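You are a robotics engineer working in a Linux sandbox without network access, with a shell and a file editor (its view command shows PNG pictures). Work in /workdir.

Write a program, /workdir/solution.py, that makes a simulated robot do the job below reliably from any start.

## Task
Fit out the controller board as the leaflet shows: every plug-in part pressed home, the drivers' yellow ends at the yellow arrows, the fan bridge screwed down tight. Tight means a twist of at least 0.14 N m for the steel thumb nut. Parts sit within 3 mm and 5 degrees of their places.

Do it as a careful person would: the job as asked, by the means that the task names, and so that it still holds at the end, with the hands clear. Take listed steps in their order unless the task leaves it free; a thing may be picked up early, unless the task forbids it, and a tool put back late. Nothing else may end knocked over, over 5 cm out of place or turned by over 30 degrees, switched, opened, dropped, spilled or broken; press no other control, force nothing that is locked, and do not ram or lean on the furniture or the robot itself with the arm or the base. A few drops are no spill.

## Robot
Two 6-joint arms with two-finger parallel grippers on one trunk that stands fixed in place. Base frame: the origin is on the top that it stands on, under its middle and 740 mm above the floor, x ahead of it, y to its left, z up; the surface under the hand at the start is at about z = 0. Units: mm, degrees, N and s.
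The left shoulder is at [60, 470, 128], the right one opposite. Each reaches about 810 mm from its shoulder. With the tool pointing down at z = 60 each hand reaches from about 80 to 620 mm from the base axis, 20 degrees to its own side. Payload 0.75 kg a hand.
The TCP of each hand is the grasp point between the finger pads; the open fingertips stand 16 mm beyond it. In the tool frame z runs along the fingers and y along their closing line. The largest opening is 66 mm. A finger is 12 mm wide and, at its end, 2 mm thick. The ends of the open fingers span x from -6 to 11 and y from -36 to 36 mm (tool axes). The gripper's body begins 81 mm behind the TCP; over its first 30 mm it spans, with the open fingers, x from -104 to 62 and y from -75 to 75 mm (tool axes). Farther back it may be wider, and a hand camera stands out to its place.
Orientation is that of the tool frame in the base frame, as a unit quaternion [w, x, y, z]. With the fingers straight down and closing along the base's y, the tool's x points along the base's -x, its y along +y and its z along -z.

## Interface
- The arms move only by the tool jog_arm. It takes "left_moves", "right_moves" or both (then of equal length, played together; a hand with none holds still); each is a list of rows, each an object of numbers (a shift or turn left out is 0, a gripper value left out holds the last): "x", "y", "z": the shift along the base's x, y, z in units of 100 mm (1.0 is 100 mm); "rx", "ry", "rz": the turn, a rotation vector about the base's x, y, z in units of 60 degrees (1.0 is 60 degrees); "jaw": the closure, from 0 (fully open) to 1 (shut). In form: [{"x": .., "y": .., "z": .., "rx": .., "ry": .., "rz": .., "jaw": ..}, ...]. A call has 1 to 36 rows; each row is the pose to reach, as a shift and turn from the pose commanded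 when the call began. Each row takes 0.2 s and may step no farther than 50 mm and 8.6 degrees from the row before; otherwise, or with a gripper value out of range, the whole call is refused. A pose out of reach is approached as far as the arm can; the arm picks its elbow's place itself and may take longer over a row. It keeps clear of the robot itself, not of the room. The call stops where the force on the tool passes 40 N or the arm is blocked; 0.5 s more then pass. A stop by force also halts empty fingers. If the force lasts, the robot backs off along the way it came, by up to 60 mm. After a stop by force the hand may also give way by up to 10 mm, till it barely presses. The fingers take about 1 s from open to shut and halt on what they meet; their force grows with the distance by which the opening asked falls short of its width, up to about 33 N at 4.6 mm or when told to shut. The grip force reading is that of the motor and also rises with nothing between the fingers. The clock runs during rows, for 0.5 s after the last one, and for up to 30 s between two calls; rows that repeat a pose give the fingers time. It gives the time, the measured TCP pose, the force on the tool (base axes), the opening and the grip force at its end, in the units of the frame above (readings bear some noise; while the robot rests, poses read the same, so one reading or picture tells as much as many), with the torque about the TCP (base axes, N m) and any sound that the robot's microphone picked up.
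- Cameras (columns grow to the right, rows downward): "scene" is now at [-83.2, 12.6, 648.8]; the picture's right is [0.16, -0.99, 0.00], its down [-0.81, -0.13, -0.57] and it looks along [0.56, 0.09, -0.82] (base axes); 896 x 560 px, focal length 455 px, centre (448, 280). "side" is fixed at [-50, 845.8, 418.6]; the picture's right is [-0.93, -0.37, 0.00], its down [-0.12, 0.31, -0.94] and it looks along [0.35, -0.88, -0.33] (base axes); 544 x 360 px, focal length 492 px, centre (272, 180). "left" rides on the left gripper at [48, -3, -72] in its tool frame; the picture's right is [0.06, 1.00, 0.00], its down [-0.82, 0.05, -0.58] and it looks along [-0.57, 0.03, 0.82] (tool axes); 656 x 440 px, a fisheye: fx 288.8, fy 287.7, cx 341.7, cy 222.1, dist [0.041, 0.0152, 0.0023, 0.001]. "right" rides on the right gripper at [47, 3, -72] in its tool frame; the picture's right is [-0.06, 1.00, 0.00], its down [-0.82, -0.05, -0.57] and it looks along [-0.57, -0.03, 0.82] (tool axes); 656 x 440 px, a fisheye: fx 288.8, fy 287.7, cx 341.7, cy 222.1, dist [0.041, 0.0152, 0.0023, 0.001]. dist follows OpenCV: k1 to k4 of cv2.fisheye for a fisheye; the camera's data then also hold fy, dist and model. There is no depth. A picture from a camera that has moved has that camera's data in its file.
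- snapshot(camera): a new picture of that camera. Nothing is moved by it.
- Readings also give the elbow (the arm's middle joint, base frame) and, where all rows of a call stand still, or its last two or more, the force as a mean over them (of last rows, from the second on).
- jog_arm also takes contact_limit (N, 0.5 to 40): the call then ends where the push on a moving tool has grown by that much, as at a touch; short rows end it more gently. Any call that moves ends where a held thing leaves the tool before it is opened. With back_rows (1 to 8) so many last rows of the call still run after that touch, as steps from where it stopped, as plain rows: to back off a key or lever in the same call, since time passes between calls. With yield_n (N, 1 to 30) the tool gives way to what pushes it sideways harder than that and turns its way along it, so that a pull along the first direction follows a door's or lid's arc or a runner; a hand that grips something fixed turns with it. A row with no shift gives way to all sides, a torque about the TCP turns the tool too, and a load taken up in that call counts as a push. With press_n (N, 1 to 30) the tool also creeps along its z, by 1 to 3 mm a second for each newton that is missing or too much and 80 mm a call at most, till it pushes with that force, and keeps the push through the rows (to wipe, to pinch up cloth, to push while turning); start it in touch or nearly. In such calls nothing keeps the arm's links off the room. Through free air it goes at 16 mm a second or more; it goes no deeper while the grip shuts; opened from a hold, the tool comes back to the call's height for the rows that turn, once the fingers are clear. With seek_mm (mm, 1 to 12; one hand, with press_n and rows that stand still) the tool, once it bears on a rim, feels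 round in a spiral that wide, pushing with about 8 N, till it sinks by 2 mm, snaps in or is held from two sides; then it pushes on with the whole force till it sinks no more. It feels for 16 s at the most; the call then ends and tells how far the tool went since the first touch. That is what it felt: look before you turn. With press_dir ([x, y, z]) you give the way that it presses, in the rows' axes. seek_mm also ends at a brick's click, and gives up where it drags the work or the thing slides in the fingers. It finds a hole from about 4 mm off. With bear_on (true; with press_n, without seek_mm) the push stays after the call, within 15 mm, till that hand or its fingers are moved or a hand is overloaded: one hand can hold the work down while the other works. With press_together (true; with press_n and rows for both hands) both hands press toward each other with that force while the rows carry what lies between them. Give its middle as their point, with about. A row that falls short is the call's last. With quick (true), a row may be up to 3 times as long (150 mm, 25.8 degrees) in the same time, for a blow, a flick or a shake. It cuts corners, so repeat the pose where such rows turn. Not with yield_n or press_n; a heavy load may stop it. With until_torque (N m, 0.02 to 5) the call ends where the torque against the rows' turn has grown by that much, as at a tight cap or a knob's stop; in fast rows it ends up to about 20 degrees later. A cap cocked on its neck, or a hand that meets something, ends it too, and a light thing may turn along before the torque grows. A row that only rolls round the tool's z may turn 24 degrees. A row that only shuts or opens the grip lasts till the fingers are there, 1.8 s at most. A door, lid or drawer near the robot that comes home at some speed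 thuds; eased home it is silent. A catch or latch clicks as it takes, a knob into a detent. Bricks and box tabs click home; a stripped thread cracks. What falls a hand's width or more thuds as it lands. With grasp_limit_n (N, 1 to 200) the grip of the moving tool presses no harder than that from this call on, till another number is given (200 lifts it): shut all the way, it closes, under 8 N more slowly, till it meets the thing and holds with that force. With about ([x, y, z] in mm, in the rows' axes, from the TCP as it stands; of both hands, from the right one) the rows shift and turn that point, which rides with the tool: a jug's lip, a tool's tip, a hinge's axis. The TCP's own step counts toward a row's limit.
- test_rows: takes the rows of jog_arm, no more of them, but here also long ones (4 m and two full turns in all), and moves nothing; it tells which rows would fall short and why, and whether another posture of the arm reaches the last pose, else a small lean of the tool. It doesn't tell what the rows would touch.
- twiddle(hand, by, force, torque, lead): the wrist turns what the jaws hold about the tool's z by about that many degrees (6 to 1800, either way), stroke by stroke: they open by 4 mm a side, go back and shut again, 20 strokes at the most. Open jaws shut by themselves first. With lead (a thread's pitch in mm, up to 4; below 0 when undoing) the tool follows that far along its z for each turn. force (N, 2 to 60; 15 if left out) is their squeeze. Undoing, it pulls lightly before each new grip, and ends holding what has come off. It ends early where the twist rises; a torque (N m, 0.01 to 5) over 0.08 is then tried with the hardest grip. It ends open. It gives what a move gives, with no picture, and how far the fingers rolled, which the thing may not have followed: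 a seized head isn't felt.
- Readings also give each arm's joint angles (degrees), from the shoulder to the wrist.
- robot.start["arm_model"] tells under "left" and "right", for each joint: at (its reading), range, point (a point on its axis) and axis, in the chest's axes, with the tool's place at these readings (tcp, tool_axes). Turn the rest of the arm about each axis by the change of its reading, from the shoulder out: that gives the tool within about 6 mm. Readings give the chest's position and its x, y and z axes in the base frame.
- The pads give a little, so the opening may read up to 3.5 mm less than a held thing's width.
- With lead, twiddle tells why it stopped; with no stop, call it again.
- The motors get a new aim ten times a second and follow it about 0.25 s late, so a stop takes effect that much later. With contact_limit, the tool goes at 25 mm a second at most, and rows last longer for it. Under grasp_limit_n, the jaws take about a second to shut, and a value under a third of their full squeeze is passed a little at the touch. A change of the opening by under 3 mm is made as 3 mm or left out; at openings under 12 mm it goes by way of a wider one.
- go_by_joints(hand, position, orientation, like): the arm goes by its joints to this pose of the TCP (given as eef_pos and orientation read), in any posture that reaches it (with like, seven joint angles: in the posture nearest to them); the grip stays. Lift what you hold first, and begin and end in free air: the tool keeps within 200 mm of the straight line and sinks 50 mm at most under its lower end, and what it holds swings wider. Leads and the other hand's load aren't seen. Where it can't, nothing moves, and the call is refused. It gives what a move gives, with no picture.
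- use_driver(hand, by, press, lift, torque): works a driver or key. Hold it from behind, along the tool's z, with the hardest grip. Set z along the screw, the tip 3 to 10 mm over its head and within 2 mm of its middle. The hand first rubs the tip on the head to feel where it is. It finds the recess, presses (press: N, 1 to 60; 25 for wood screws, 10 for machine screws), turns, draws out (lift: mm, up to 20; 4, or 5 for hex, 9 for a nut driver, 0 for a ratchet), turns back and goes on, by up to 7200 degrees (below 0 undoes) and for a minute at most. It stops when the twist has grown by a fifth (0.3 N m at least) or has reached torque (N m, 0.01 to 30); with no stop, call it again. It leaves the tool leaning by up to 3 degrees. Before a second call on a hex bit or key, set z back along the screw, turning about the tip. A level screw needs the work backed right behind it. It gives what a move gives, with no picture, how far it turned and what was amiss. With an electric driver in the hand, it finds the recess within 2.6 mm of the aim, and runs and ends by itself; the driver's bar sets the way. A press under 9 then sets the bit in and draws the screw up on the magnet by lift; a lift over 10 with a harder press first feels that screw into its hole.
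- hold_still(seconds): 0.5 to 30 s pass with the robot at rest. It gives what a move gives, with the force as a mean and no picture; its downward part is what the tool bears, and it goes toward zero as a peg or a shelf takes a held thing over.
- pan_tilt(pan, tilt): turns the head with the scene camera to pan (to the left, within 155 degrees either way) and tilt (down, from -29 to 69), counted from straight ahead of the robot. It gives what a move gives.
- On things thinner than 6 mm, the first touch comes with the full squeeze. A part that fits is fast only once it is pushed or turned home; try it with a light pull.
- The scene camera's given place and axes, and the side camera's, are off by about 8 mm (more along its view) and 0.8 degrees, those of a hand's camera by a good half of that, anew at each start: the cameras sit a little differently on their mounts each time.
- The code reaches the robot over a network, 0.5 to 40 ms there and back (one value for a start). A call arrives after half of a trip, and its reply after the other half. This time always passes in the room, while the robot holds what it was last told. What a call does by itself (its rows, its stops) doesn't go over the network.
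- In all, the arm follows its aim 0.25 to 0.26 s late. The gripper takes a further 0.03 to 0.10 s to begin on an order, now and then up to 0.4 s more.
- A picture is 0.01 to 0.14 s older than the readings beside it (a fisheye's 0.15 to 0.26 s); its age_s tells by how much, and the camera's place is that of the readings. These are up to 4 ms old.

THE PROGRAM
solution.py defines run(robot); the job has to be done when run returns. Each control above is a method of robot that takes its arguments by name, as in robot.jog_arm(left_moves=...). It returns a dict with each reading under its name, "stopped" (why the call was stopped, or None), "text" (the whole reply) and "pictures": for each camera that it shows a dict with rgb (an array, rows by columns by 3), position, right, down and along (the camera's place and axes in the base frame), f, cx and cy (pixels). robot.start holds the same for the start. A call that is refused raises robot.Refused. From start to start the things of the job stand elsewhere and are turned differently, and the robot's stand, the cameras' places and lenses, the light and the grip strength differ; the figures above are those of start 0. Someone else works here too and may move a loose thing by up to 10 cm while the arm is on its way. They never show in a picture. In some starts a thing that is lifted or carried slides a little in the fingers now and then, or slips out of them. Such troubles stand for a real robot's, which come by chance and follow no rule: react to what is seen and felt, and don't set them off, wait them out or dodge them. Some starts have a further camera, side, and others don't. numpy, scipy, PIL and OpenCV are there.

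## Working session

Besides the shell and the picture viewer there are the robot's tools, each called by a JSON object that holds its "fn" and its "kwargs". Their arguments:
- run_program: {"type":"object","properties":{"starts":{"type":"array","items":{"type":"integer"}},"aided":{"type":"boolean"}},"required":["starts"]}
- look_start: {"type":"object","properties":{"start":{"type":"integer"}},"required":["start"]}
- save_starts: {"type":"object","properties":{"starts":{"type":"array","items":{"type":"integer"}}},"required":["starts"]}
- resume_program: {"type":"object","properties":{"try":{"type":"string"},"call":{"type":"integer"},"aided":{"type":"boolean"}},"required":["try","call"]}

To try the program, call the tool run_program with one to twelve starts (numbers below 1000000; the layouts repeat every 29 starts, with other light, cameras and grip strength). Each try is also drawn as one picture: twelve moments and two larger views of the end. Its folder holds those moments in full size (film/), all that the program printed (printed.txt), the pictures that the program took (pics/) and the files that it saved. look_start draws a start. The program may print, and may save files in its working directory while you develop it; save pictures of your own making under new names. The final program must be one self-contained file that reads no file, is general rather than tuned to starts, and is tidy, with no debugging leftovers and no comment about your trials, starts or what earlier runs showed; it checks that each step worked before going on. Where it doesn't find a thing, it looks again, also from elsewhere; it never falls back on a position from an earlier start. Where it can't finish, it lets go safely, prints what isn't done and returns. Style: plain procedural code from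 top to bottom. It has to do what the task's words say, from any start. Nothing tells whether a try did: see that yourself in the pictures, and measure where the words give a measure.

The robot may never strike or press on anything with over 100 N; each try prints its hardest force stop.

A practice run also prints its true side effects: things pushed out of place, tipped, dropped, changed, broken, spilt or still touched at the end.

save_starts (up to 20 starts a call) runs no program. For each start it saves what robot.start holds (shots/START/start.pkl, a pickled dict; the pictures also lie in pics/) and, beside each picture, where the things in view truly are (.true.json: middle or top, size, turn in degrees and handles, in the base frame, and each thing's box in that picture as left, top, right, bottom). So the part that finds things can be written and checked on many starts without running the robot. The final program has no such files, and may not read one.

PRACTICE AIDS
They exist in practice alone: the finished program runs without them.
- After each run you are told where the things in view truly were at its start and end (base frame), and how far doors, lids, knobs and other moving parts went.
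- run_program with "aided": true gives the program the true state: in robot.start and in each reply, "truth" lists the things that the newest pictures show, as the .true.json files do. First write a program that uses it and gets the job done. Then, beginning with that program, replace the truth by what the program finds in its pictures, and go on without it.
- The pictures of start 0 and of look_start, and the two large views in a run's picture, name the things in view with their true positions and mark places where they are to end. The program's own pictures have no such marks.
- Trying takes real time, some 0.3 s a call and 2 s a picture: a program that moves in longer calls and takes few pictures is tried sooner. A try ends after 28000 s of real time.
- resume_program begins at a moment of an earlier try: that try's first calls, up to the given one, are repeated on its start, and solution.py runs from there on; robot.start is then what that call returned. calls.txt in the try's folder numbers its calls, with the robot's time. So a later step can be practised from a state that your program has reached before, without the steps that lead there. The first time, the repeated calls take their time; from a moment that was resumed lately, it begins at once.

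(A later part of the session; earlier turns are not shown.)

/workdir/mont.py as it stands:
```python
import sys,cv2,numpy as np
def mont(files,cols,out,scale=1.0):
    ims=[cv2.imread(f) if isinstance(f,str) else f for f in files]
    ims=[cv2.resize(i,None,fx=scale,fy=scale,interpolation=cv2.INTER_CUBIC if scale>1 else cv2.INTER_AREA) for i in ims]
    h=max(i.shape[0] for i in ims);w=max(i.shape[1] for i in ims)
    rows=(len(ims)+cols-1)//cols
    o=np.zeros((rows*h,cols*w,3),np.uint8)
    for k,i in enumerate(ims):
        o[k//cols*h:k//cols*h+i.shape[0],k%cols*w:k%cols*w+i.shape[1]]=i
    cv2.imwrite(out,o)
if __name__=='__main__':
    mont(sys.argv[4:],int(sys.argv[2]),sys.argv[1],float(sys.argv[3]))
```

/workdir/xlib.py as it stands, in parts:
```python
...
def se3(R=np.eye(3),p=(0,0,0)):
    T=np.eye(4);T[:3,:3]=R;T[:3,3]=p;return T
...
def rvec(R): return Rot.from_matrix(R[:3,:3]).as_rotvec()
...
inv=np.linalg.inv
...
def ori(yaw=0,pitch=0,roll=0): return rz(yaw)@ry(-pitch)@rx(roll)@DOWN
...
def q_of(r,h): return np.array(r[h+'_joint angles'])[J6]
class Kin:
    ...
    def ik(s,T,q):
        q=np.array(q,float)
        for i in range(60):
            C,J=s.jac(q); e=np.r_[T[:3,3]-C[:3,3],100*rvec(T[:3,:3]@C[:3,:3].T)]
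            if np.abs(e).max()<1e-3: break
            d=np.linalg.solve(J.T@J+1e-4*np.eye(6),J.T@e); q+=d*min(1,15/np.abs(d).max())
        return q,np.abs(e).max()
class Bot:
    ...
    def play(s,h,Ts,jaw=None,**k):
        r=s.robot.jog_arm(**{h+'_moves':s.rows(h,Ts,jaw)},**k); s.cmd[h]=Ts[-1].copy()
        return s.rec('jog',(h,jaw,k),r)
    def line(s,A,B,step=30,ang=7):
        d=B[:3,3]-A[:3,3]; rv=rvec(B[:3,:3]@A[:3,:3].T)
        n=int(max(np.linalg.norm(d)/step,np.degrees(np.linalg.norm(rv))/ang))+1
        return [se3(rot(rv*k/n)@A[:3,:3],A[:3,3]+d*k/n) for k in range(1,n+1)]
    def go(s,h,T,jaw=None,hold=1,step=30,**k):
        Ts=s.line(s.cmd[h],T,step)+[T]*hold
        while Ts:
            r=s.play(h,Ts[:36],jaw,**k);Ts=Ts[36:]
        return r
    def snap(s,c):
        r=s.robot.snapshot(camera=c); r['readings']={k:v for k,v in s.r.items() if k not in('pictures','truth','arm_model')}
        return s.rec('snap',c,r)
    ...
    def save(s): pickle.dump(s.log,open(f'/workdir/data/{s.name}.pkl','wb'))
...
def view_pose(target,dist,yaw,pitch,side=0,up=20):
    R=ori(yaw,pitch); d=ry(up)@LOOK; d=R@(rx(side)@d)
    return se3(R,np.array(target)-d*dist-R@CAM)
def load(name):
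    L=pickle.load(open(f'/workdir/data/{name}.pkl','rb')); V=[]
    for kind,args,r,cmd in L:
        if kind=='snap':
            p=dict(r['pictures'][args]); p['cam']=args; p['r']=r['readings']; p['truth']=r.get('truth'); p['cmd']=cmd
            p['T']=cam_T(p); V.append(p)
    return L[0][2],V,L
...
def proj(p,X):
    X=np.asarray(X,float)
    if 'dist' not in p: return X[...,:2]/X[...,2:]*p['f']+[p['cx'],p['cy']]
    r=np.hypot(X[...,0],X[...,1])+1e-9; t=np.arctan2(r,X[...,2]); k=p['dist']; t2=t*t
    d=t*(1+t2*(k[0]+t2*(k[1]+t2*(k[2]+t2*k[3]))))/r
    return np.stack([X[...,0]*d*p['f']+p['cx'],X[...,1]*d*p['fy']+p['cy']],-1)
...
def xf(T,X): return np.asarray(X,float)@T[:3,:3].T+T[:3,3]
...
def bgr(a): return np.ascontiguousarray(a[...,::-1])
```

View /workdir/v/m1.png

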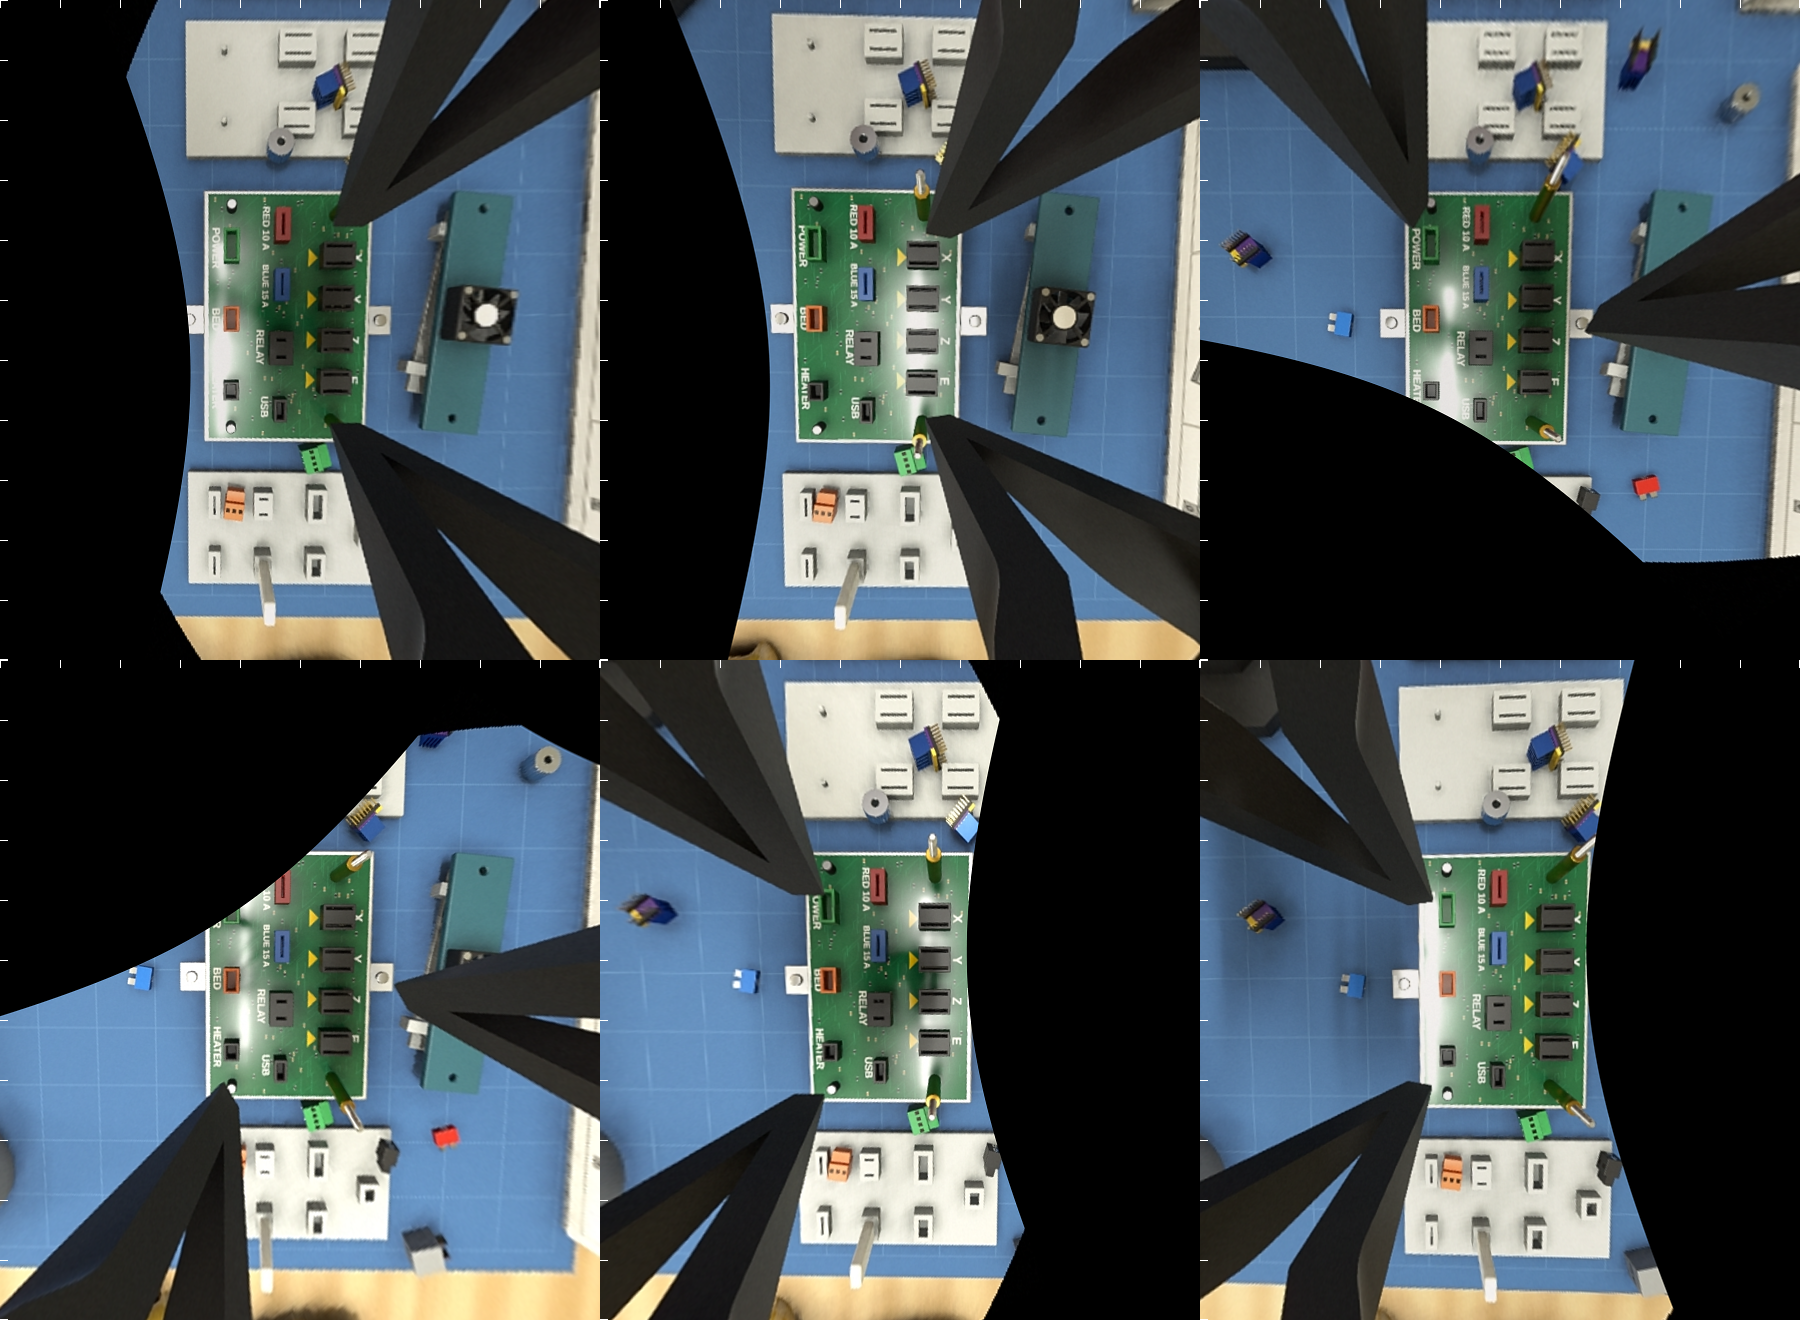

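```bash
cd /workdir; python3 - <<'E'
import pickle,numpy as np,cv2
for s in range(40):
    d=pickle.load(open(f'shots/{s}/start.pkl','rb')); out=[]
    for c in('left','right','scene'):
        p=d['pictures'][c]; g=p['rgb'].astype(np.float32).mean(2)
        n=np.median(np.abs(g-cv2.GaussianBlur(g,(0,0),1.5))[(g>60)&(g<230)])*1.48
        gx=np.hypot(cv2.Sobel(g,-1,1,0),cv2.Sobel(g,-1,0,1)); gb=cv2.GaussianBlur(g,(0,0),1.5); gy=np.hypot(cv2.Sobel(gb,-1,1,0),cv2.Sobel(gb,-1,0,1))
        m=gy>np.percentile(gy,99)
        out.append('%s n%.1f sh%.2f f%.0f cx%.0f %s'%(c[0],n,np.median(gx[m]/gy[m]),p['f'],p['cx'],np.round(np.percentile(p['rgb'].reshape(-1,3),90,axis=0)).astype(int)))
    print(s,' | '.join(out), 'side' in d['pictures'], np.round(d['chest position']))
E
```

```text
0 l n3.1 sh1.68 f289 cx342 [226 212 184] | r n1.3 sh1.64 f289 cx342 [211 183 134] | s n1.3 sh2.09 f455 cx448 [209 179 138] True [ -0.  -0. 128.]
1 l n2.1 sh1.90 f289 cx342 [229 218 195] | r n1.1 sh1.98 f289 cx342 [215 199 158] | s n2.4 sh1.96 f340 cx448 [233 211 174] True [ -0.  -0. 128.]
2 l n3.3 sh1.72 f289 cx342 [210 192 167] | r n1.0 sh1.81 f289 cx342 [223 198 149] | s n1.6 sh2.24 f347 cx448 [218 203 161] True [  0.  -0. 128.]
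3 l n1.9 sh1.47 f289 cx342 [230 213 193] | r n2.0 sh1.64 f289 cx342 [214 186 139] | s n1.3 sh1.96 f336 cx448 [228 203 160] True [ -0.  -0. 128.]
4 l n1.8 sh1.75 f289 cx342 [186 161 135] | r n2.3 sh1.67 f289 cx342 [244 215 158] | s n1.9 sh2.21 f444 cx448 [201 178 133] True [ -0.  -0. 128.]
5 l n1.9 sh1.71 f289 cx342 [254 231 195] | r n1.4 sh1.58 f289 cx342 [254 232 180] | s n1.7 sh2.17 f390 cx448 [251 231 185] True [ -0.  -0. 128.]
6 l n2.9 sh1.57 f289 cx342 [251 236 203] | r n2.1 sh1.85 f289 cx342 [206 193 160] | s n1.6 sh2.04 f362 cx448 [228 205 157] True [  0.  -0. 128.]
7 l n3.1 sh1.66 f289 cx342 [255 255 242] | r n1.6 sh1.97 f289 cx342 [239 217 169] | s n1.9 sh2.12 f412 cx448 [253 233 193] True [ -0.   0. 128.]
8 l n2.3 sh1.63 f289 cx342 [230 204 171] | r n0.9 sh1.64 f289 cx342 [243 220 168] | s n1.9 sh1.89 f416 cx448 [229 208 167] True [  0.   0. 128.]
9 l n2.1 sh1.62 f289 cx342 [204 186 161] | r n2.3 sh1.50 f289 cx342 [251 218 158] | s n1.6 sh2.22 f395 cx448 [214 186 147] True [ -0.   0. 128.]
10 l n1.6 sh1.74 f289 cx342 [235 216 184] | r n1.9 sh1.81 f289 cx342 [161 139  95] | s n2.0 sh1.90 f374 cx448 [183 164 129] True [  0.  -0. 128.]
11 l n2.0 sh1.56 f289 cx342 [198 179 155] | r n2.3 sh1.50 f289 cx342 [231 204 155] | s n1.4 sh2.03 f404 cx448 [204 180 143] True [ -0.  -0. 128.]
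12 l n1.4 sh1.74 f289 cx342 [208 194 168] | r n1.3 sh1.96 f289 cx342 [224 188 138] | s n1.6 sh1.90 f359 cx448 [211 170 127] True [  0.  -0. 128.]
13 l n3.1 sh1.69 f289 cx342 [255 253 230] | r n1.6 sh2.00 f289 cx342 [255 232 179] | s n2.9 sh1.89 f347 cx448 [252 219 170] True [  0.   0. 128.]
14 l n1.8 sh1.64 f289 cx342 [231 202 180] | r n2.6 sh1.74 f289 cx342 [232 213 181] | s n2.0 sh2.04 f376 cx448 [233 210 166] True [  0.   0. 128.]
15 l n2.3 sh1.94 f289 cx342 [229 216 188] | r n1.6 sh1.90 f289 cx342 [203 178 132] | s n2.4 sh1.99 f360 cx448 [210 186 140] True [ -0.   0. 128.]
16 l n2.4 sh1.82 f289 cx342 [248 240 218] | r n1.7 sh1.82 f289 cx342 [230 224 185] | s n2.9 sh2.02 f387 cx448 [254 244 199] True [ -0.  -0. 128.]
17 l n1.6 sh1.99 f289 cx342 [218 193 167] | r n1.3 sh1.64 f289 cx342 [245 211 158] | s n1.2 sh1.91 f346 cx448 [190 160 135] True [ -0.  -0. 128.]
18 l n2.6 sh1.44 f289 cx342 [236 211 181] | r n1.1 sh1.56 f289 cx342 [203 172 128] | s n2.9 sh2.19 f437 cx448 [239 205 166] True [ -0.   0. 128.]
19 l n3.4 sh1.71 f289 cx342 [245 221 192] | r n2.2 sh1.49 f289 cx342 [253 221 165] | s n3.2 sh2.00 f388 cx448 [242 223 180] True [ -0.   0. 128.]
20 l n1.5 sh1.63 f289 cx342 [213 205 181] | r n1.7 sh1.78 f289 cx342 [253 232 174] | s n2.2 sh2.31 f412 cx448 [203 187 150] True [  0.   0. 128.]
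21 l n3.1 sh1.53 f289 cx342 [238 233 215] | r n1.3 sh1.94 f289 cx342 [254 237 188] | s n1.7 sh2.02 f343 cx448 [232 222 183] True [  0.   0. 128.]
22 l n1.9 sh1.47 f289 cx342 [226 220 202] | r n1.0 sh2.02 f289 cx342 [198 178 137] | s n3.2 sh1.87 f456 cx448 [236 207 173] True [  0.  -0. 128.]
23 l n2.6 sh1.65 f289 cx342 [151 134 119] | r n1.0 sh1.72 f289 cx342 [216 185 139] | s n1.8 sh2.30 f417 cx448 [215 181 146] True [ -0.  -0. 128.]
24 l n2.0 sh1.53 f289 cx342 [211 194 162] | r n2.0 sh1.77 f289 cx342 [238 211 157] | s n2.0 sh2.03 f411 cx448 [207 187 144] True [ -0.  -0. 128.]
25 l n2.3 sh1.74 f289 cx342 [211 209 186] | r n0.9 sh1.44 f289 cx342 [249 229 182] | s n2.3 sh1.90 f375 cx448 [253 230 185] True [  0.   0. 128.]
26 l n2.2 sh1.87 f289 cx342 [238 227 210] | r n2.2 sh1.79 f289 cx342 [245 218 166] | s n1.5 sh1.93 f386 cx448 [229 200 171] True [  0.   0. 128.]
27 l n2.0 sh1.67 f289 cx342 [207 188 169] | r n1.3 sh1.48 f289 cx342 [227 206 164] | s n2.5 sh1.98 f439 cx448 [243 208 166] True [ -0.   0. 128.]
28 l n1.7 sh1.96 f289 cx342 [195 182 156] | r n1.2 sh1.77 f289 cx342 [239 211 153] | s n2.1 sh1.92 f404 cx448 [227 209 159] True [ -0.  -0. 128.]
29 l n2.2 sh1.55 f289 cx342 [244 235 222] | r n1.1 sh1.77 f289 cx342 [221 204 163] | s n1.9 sh2.00 f359 cx448 [251 223 184] True [ -0.   0. 128.]
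30 l n2.4 sh1.94 f289 cx342 [199 183 159] | r n1.8 sh1.73 f289 cx342 [218 187 137] | s n1.9 sh2.14 f397 cx448 [199 176 137] True [ -0.   0. 128.]
31 l n1.8 sh1.64 f289 cx342 [253 234 200] | r n1.8 sh1.99 f289 cx342 [242 219 163] | s n1.6 sh2.31 f390 cx448 [255 243 191] True [  0.  -0. 128.]
32 l n3.5 sh1.92 f289 cx342 [223 209 186] | r n2.4 sh1.75 f289 cx342 [225 208 166] | s n3.3 sh1.98 f388 cx448 [234 207 173] True [  0.  -0. 128.]
33 l n1.5 sh1.54 f289 cx342 [255 254 228] | r n2.5 sh1.53 f289 cx342 [247 230 181] | s n1.3 sh2.01 f396 cx448 [246 227 181] True [ -0.   0. 128.]
34 l n1.7 sh1.92 f289 cx342 [234 214 186] | r n1.0 sh1.70 f289 cx342 [248 220 171] | s n1.5 sh1.88 f406 cx448 [242 232 195] True [  0.   0. 128.]
35 l n1.8 sh1.77 f289 cx342 [204 192 173] | r n1.8 sh1.61 f289 cx342 [215 199 155] | s n2.4 sh2.28 f364 cx448 [208 189 150] True [  0.   0. 128.]
36 l n1.5 sh1.55 f289 cx342 [236 213 177] | r n0.9 sh1.86 f289 cx342 [219 193 148] | s n3.2 sh2.22 f342 cx448 [213 193 151] True [  0.   0. 128.]
37 l n1.6 sh1.68 f289 cx342 [204 181 158] | r n0.9 sh1.64 f289 cx342 [210 183 136] | s n1.6 sh2.18 f462 cx448 [254 213 162] True [ -0.  -0. 128.]
38 l n1.5 sh1.67 f289 cx342 [191 171 148] | r n1.7 sh1.79 f289 cx342 [198 173 142] | s n3.1 sh1.87 f404 cx448 [207 179 146] True [ -0.  -0. 128.]
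39 l n2.1 sh1.71 f289 cx342 [192 170 148] | r n0.9 sh1.75 f289 cx342 [216 189 140] | s n1.8 sh1.88 f336 cx448 [211 185 142] True [ -0.   0. 128.]
```

```bash
cd /workdir; cat >> xlib.py <<'E'
def start_id(robot):
    T=pickle.load(open('/workdir/truth.pkl','rb'))
    c=[t['centre'] for t in robot.start['truth'] if t['name']=='red fuse'][0]
    return [s for s in range(29) if [t['centre'] for t in T[s] if t['name']=='red fuse'][0]==c][0]
E
cat > solution.py <<'E'
import sys; sys.path.insert(0,'/workdir')
from xlib import *
PLAN={1:[('left',[97,223,12]),('left',[164,169,3]),('left',[316,340,14]),('left',[277,300,13]),('right',[408,-65,8]),('right',[244,20,12]),('right',[368,23,11]),('right',[268,-34,28])],
 5:[('left',[197,98,6]),('left',[130,197,7]),('left',[227,372,18]),('left',[170,298,14]),('right',[441,-4,24])],
 12:[('left',[181,71,3]),('left',[398,340,9]),('right',[166,13,6]),('right',[444,10,5])]}
def run(robot):
    sid=start_id(robot); b=Bot(robot,f'close{sid}'); last='left'
    for h,c in PLAN[sid]:
        K=b.kin[h]
        if h!=last: b.go(last,se3(ori(),[280,380,250])); last=h
        base=np.degrees(np.arctan2(c[1]-(470 if h=='left' else -470),c[0]-60))
        for yaw,pitch in ((-100,25),(-50,25),(0,25),(0,0),(50,25),(100,25),(150,15)):
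            T=view_pose(c,90,base+yaw,pitch,up=27)
            tip=T[:3,3]+16*T[:3,2]; lift=max(0,(40 if c[2]<20 else 70)-tip[2])
            T=view_pose(c,90+lift*1.1,base+yaw,pitch,up=27)
            q,e=K.ik(T,np.array([q_of(b.r,h)[0],10,90,0,80,0]))
            corners=xf(T,[[x,y,-90] for x in(-104,-20,62) for y in(-75,0,75)])
            if e>0.01 or np.hypot(*corners[:,:2].T).min()<55 or corners[:,0].max()>540 or (q<K.rng[:,0]+3).any() or (q>K.rng[:,1]-3).any(): print('skip',c,yaw,pitch); continue
            up=b.cmd[h].copy(); up[2,3]=max(up[2,3],T[2,3],90); up2=T.copy(); up2[2,3]=up[2,3]
            mid=[se3(ori(base),(up[:3,3]+up2[:3,3])/2)] if np.degrees(np.linalg.norm(rvec(up[:3,:3]@T[:3,:3].T)))>80 else []
            Ts=[];A=b.cmd[h]
            for B in ([up]+mid+[up2,T] if mid else [T]): Ts+=b.line(A,B,40,8.4);A=B
            Ts+=[T,T]
            while Ts: b.play(h,Ts[:36]);Ts=Ts[36:]
            b.snap(h)['pictures'][h]['aim']=c
    b.save()
E
```

```text
(no output)
```

{"fn": "run_program", "kwargs": {"starts": [1,34,12], "aided": true}}

```text
start 1: the program ran to its end; ended at 147 s after 104 calls; force stops 0; side effects: none; picture: runs/008_start1/film.png
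truly, at the start (base frame, mm): fan bridge middle [422.0, 173.0, 23.0], turned 85.0 degrees; stepper driver middle [316.0, 340.0, 14.0], turned -158.0 degrees; stepper driver middle [97.0, 223.0, 12.0], turned 127.0 degrees; stepper driver middle [395.0, 363.0, 12.0], turned -7.0 degrees; stepper driver middle [344.0, 292.0, 12.0], turned -91.0 degrees; red fuse middle [423.0, 31.0, 3.0], turned -165.0 degrees; blue fuse middle [164.0, 169.0, 3.0], turned 81.0 degrees; grey relay middle [408.0, -65.0, 8.0], turned -76.0 degrees; memory stick middle [268.0, -34.0, 28.0], turned -90.0 degrees; green terminal plug middle [312.0, 56.0, 6.0], turned -74.0 degrees; orange terminal plug middle [244.0, 20.0, 12.0], turned -7.0 degrees; black terminal plug middle [368.0, 23.0, 11.0], turned -94.0 degrees; steel thumb nut middle [476.0, 336.0, 7.0], turned -36.0 degrees; steel thumb nut middle [277.0, 300.0, 13.0], turned 25.0 degrees; red scrap tray middle [295.0, 472.0, 12.0], turned -90.0 degrees; driver holder middle [290.0, 348.0, 6.0], turned -90.0 degrees
truly, at the end (base frame, mm): fan bridge middle [422.0, 173.0, 23.0], turned 85.0 degrees; stepper driver middle [316.0, 340.0, 14.0], turned -158.0 degrees; stepper driver middle [97.0, 223.0, 12.0], turned 127.0 degrees; stepper driver middle [395.0, 363.0, 12.0], turned -7.0 degrees; stepper driver middle [344.0, 292.0, 12.0], turned -91.0 degrees; red fuse middle [423.0, 31.0, 3.0], turned -165.0 degrees; blue fuse middle [164.0, 169.0, 3.0], turned 81.0 degrees; grey relay middle [408.0, -65.0, 8.0], turned -76.0 degrees; memory stick middle [290.0, -29.0, 28.0], turned -86.0 degrees; green terminal plug middle [312.0, 60.0, 6.0], turned -85.0 degrees; orange terminal plug middle [262.0, 23.0, 12.0], turned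 -3.0 degrees; black terminal plug middle [385.0, 34.0, 11.0], turned -93.0 degrees; steel thumb nut middle [476.0, 336.0, 7.0], turned -36.0 degrees; steel thumb nut middle [277.0, 300.0, 13.0], turned 25.0 degrees; plug holder middle [310.0, -2.0, 8.0], turned -86.0 degrees; yellow towel middle [247.0, -194.0, 19.0], its own corners [[304.0, -247.0, 1.0], [344.0, -173.0, 1.0], [125.0, -161.0, 1.0], [178.0, -324.0, 1.0]], 27% lying open
skip [408, -65, 8] 0 0
skip [368, 23, 11] -100 25
skip [368, 23, 11] 0 0
skip [368, 23, 11] 100 25
skip [368, 23, 11] 150 15

start 34: the program ran to its end; ended at 93 s after 64 calls; force stops 0; side effects: none; picture: runs/008_start34/film.png
truly, at the start (base frame, mm): fan bridge middle [460.0, 165.0, 23.0], turned -99.0 degrees; stepper driver middle [227.0, 372.0, 18.0], turned -85.0 degrees; stepper driver middle [170.0, 298.0, 14.0], turned -52.0 degrees; stepper driver middle [478.0, 347.0, 12.0], turned 15.0 degrees; stepper driver middle [309.0, 315.0, 14.0], turned 58.0 degrees; red fuse middle [182.0, -30.0, 3.0], turned 163.0 degrees; blue fuse middle [386.0, 263.0, 3.0], turned 136.0 degrees; grey relay middle [441.0, -4.0, 24.0], turned -4.0 degrees; memory stick middle [343.0, -25.0, 28.0], turned -94.0 degrees; green terminal plug middle [197.0, 98.0, 6.0], turned -35.0 degrees; orange terminal plug middle [392.0, 0.0, 12.0], turned 79.0 degrees; black terminal plug middle [447.0, 41.0, 11.0], turned 58.0 degrees; steel thumb nut middle [130.0, 197.0, 7.0], turned -54.0 degrees; steel thumb nut middle [403.0, 339.0, 7.0], turned 177.0 degrees; black thumb nut middle [280.0, 630.0, 94.0], turned -90.0 degrees; extruder cover middle [280.0, 620.0, 84.0], turned -90.0 degrees
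truly, at the end (base frame, mm): fan bridge middle [460.0, 165.0, 23.0], turned -99.0 degrees; stepper driver middle [227.0, 372.0, 18.0], turned -85.0 degrees; stepper driver middle [170.0, 298.0, 14.0], turned -52.0 degrees; stepper driver middle [478.0, 347.0, 12.0], turned 15.0 degrees; stepper driver middle [309.0, 315.0, 14.0], turned 58.0 degrees; red fuse middle [182.0, -30.0, 3.0], turned 163.0 degrees; blue fuse middle [386.0, 263.0, 3.0], turned 136.0 degrees; grey relay middle [441.0, -4.0, 24.0], turned -4.0 degrees; memory stick middle [343.0, -25.0, 28.0], turned -94.0 degrees; green terminal plug middle [197.0, 98.0, 6.0], turned -35.0 degrees; orange terminal plug middle [392.0, 0.0, 12.0], turned 79.0 degrees; black terminal plug middle [447.0, 41.0, 11.0], turned 58.0 degrees; steel thumb nut middle [130.0, 197.0, 7.0], turned -54.0 degrees; steel thumb nut middle [403.0, 339.0, 7.0], turned 177.0 degrees; plug holder middle [366.0, 0.0, 8.0], turned -94.0 degrees; bridge rest middle [460.0, 165.0, 6.0], turned -99.0 degrees
skip [441, -4, 24] -100 25
skip [441, -4, 24] 0 0
skip [441, -4, 24] 100 25
skip [441, -4, 24] 150 15

start 12: the program ran to its end; ended at 63 s after 43 calls; force stops 0; side effects: none; picture: runs/008_start12/film.png
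truly, at the start (base frame, mm): fan bridge middle [402.0, 143.0, 23.0], turned 118.0 degrees; stepper driver middle [296.0, 370.0, 18.0], turned -91.0 degrees; stepper driver middle [242.0, 296.0, 14.0], turned 51.0 degrees; stepper driver middle [346.0, 346.0, 14.0], turned -176.0 degrees; stepper driver middle [332.0, 292.0, 14.0], turned 157.0 degrees; red fuse middle [181.0, 71.0, 3.0], turned -86.0 degrees; blue fuse middle [209.0, -62.0, 5.0], turned 0.0 degrees; grey relay middle [92.0, 98.0, 8.0], turned -25.0 degrees; memory stick middle [268.0, -34.0, 28.0], turned -90.0 degrees; green terminal plug middle [243.0, -13.0, 12.0], turned 51.0 degrees; orange terminal plug middle [166.0, 13.0, 6.0], turned -42.0 degrees; black terminal plug middle [444.0, 10.0, 5.0], turned -105.0 degrees; steel thumb nut middle [398.0, 340.0, 9.0], turned -95.0 degrees; steel thumb nut middle [430.0, 294.0, 7.0], turned 158.0 degrees; red scrap tray middle [295.0, 472.0, 12.0], turned -90.0 degrees; driver holder middle [296.0, 344.0, 6.0], turned -91.0 degrees
truly, at the end (base frame, mm): fan bridge middle [402.0, 143.0, 23.0], turned 118.0 degrees; stepper driver middle [296.0, 370.0, 18.0], turned -91.0 degrees; stepper driver middle [242.0, 296.0, 14.0], turned 51.0 degrees; stepper driver middle [346.0, 346.0, 14.0], turned -176.0 degrees; stepper driver middle [332.0, 292.0, 14.0], turned 157.0 degrees; red fuse middle [181.0, 71.0, 3.0], turned -86.0 degrees; blue fuse middle [209.0, -62.0, 5.0], turned 0.0 degrees; grey relay middle [92.0, 98.0, 8.0], turned -25.0 degrees; memory stick middle [268.0, -34.0, 28.0], turned -90.0 degrees; green terminal plug middle [243.0, -13.0, 12.0], turned 51.0 degrees; orange terminal plug middle [166.0, 13.0, 6.0], turned -42.0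 degrees; black terminal plug middle [444.0, 10.0, 5.0], turned -105.0 degrees; steel thumb nut middle [398.0, 340.0, 9.0], turned -95.0 degrees; steel thumb nut middle [430.0, 294.0, 7.0], turned 158.0 degrees; bridge rest middle [425.0, 170.0, 6.0], turned -90.0 degrees; plug holder middle [290.0, -8.0, 8.0], turned -90.0 degrees
skip [398, 340, 9] 0 0
skip [166, 13, 6] 150 15
skip [444, 10, 5] -100 25
skip [444, 10, 5] 0 25
skip [444, 10, 5] 0 0
skip [444, 10, 5] 100 25
skip [444, 10, 5] 150 15
```

```bash
cd /workdir; ls -la --time-style=full-iso data; for d in $(ls -d runs/*|tail -3); do ls -la --time-style=full-iso $d/calls.txt $d/solution.py; done
```

```text
total 149352
drwxr-xr-x 2 agent agent     4096 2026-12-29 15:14:52.119431630 +0000 .
drwxr-xr-x 9 agent agent     4096 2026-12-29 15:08:18.080696258 +0000 ..
-rw-r--r-- 1 agent agent 48435856 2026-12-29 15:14:52.151431631 +0000 close1.pkl
-rw-r--r-- 1 agent agent 22199715 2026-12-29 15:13:27.559428063 +0000 close12.pkl
-rw-r--r-- 1 agent agent 30942878 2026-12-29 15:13:58.403429364 +0000 close5.pkl
-rw-r--r-- 1 agent agent 15314226 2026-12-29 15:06:56.451411567 +0000 fric.pkl
-rw-r--r-- 1 agent agent 36028285 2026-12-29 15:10:30.375420590 +0000 views1.pkl
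-rw-r--r-- 1 agent agent 1949 1970-01-01 00:00:00.000000000 +0000 runs/008_start1/calls.txt
-rw-r--r-- 1 agent agent 1779 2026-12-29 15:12:28.831201968 +0000 runs/008_start1/solution.py
-rw-r--r-- 1 agent agent  782 1970-01-01 00:00:00.000000000 +0000 runs/008_start12/calls.txt
-rw-r--r-- 1 agent agent 1779 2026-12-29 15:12:28.029935205 +0000 runs/008_start12/solution.py
-rw-r--r-- 1 agent agent 1170 1970-01-01 00:00:00.000000000 +0000 runs/008_start34/calls.txt
-rw-r--r-- 1 agent agent 1779 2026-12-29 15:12:28.688670096 +0000 runs/008_start34/solution.py
```

```bash
cd /workdir; cat > crop.py <<'E'
from xlib import *
from mont import mont
def crop(p,c,half=24,n=320,T=None):
    T=p['T'] if T is None else T
    X=xf(inv(T),c); d=np.linalg.norm(X); z=X/d; x=np.cross([0,1,0],z);x/=np.linalg.norm(x);y=np.cross(z,x)
    g=np.linspace(-half,half,n); U,W=np.meshgrid(-g,-g)
    uv=proj(p,X+U[...,None]*x+W[...,None]*y).astype(np.float32)
    a=cv2.remap(p['rgb'],uv[...,0],uv[...,1],cv2.INTER_LANCZOS4)
    return bgr((255*(a/255.)**0.75).astype(np.uint8))
if __name__=='__main__':
    s,V,L=load('close1')
    o=[crop(p,p['aim'],n=280) for p in V]
    mont(o[:28],7,'v/m1.png'); mont(o[28:],7,'v/m2.png')
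E
python3 crop.py
```

```text
(no output)
```

View /workdir/v/m1.png

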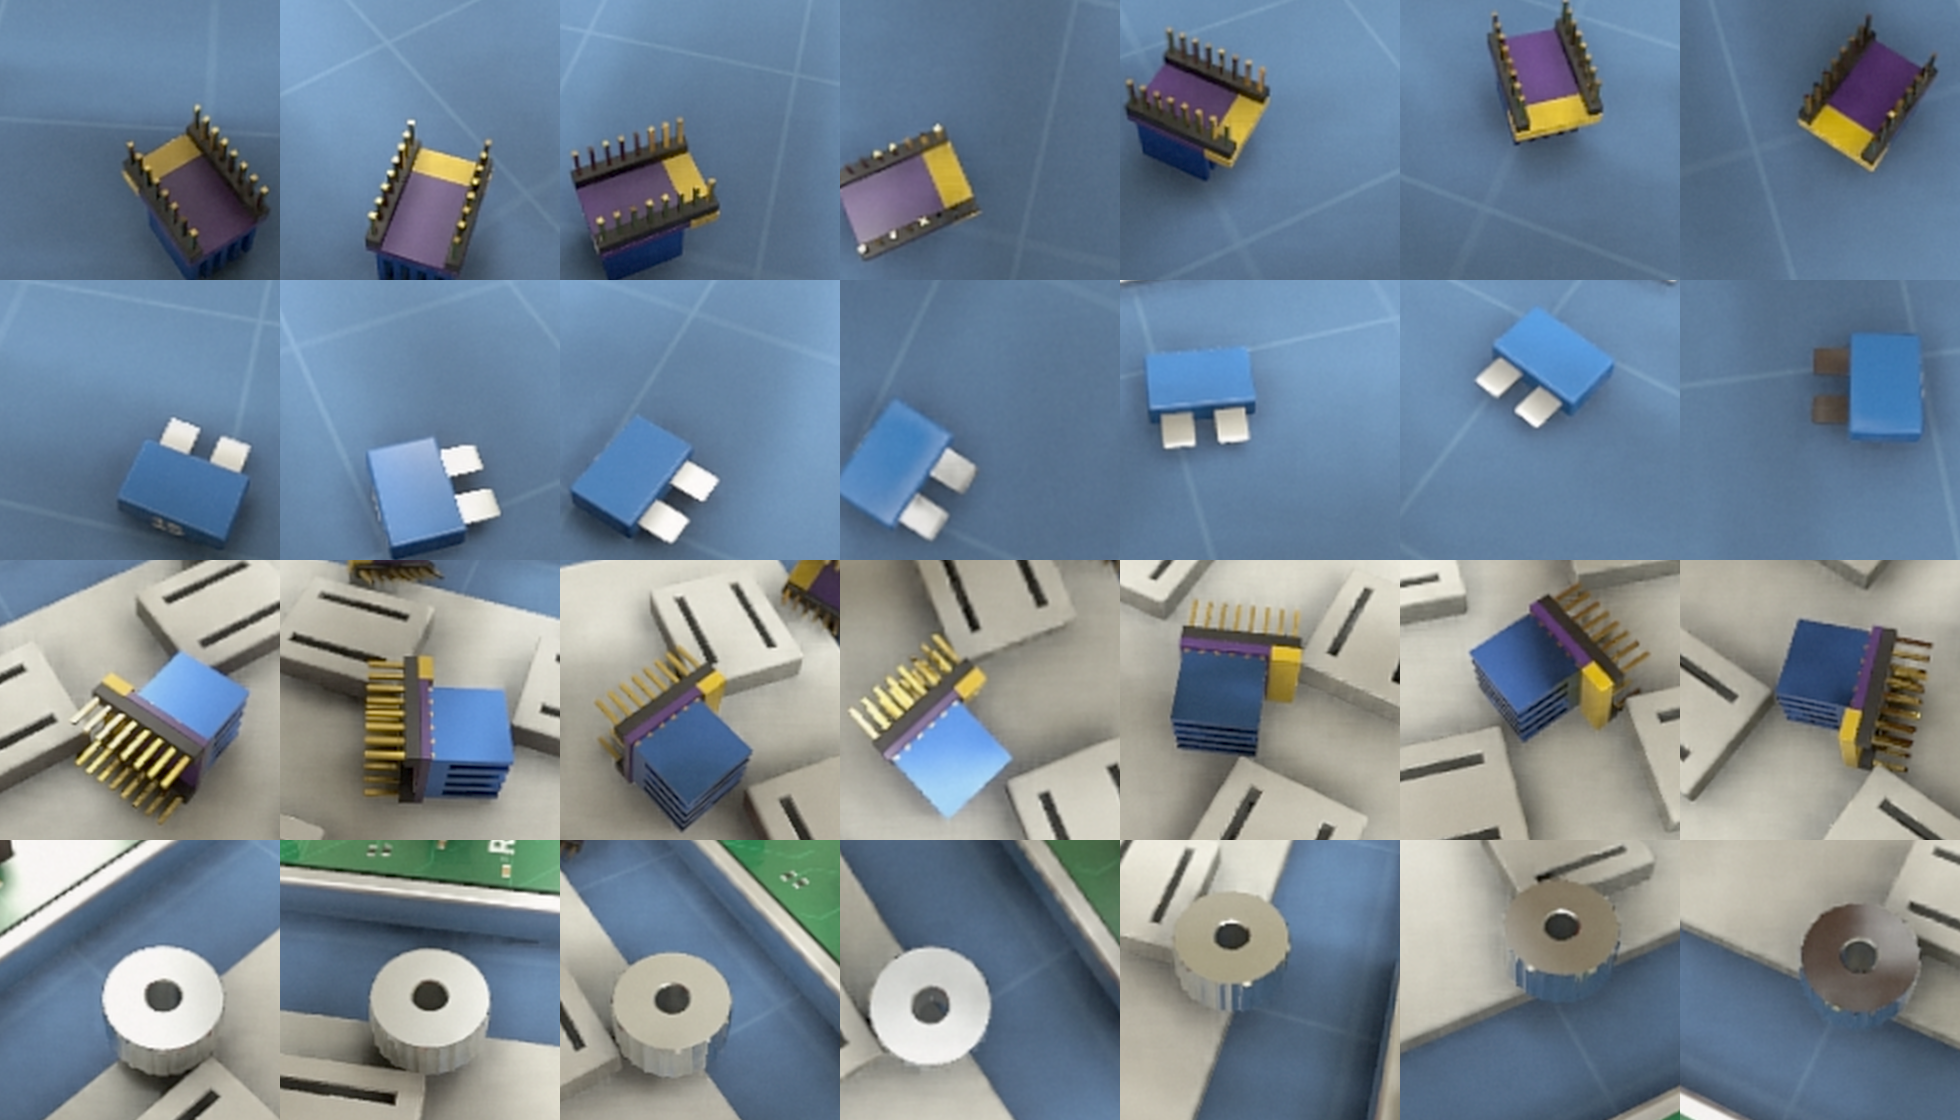

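View /workdir/v/m2.png

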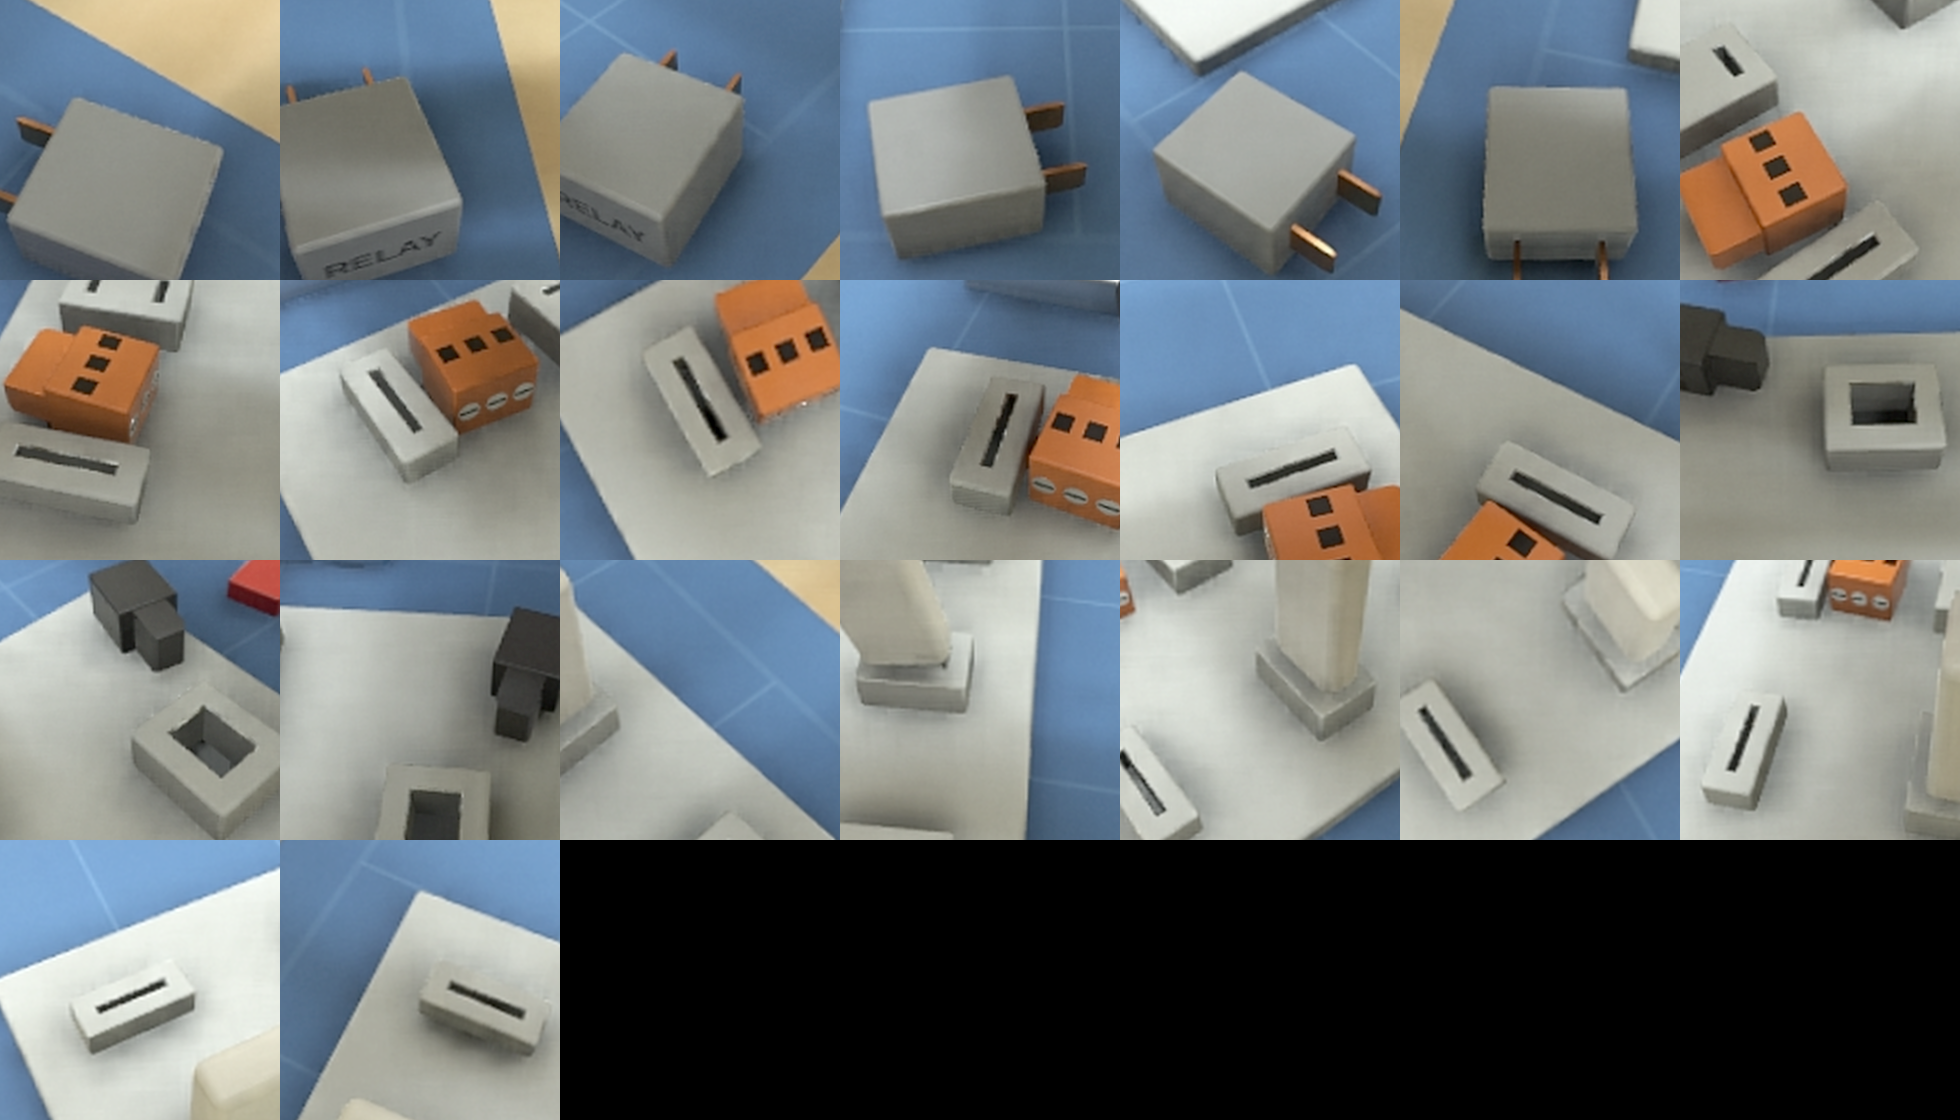

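```bash
cd /workdir; python3 - <<'E'
from crop import *
s,V,L=load('close5'); s,V2,L=load('close12')
o=[crop(p,p['aim'],n=250,half=26) for p in V[:7]+V[14:]+V2]
mont(o,8,'v/m1.png')
E
```

```text
(no output)
```

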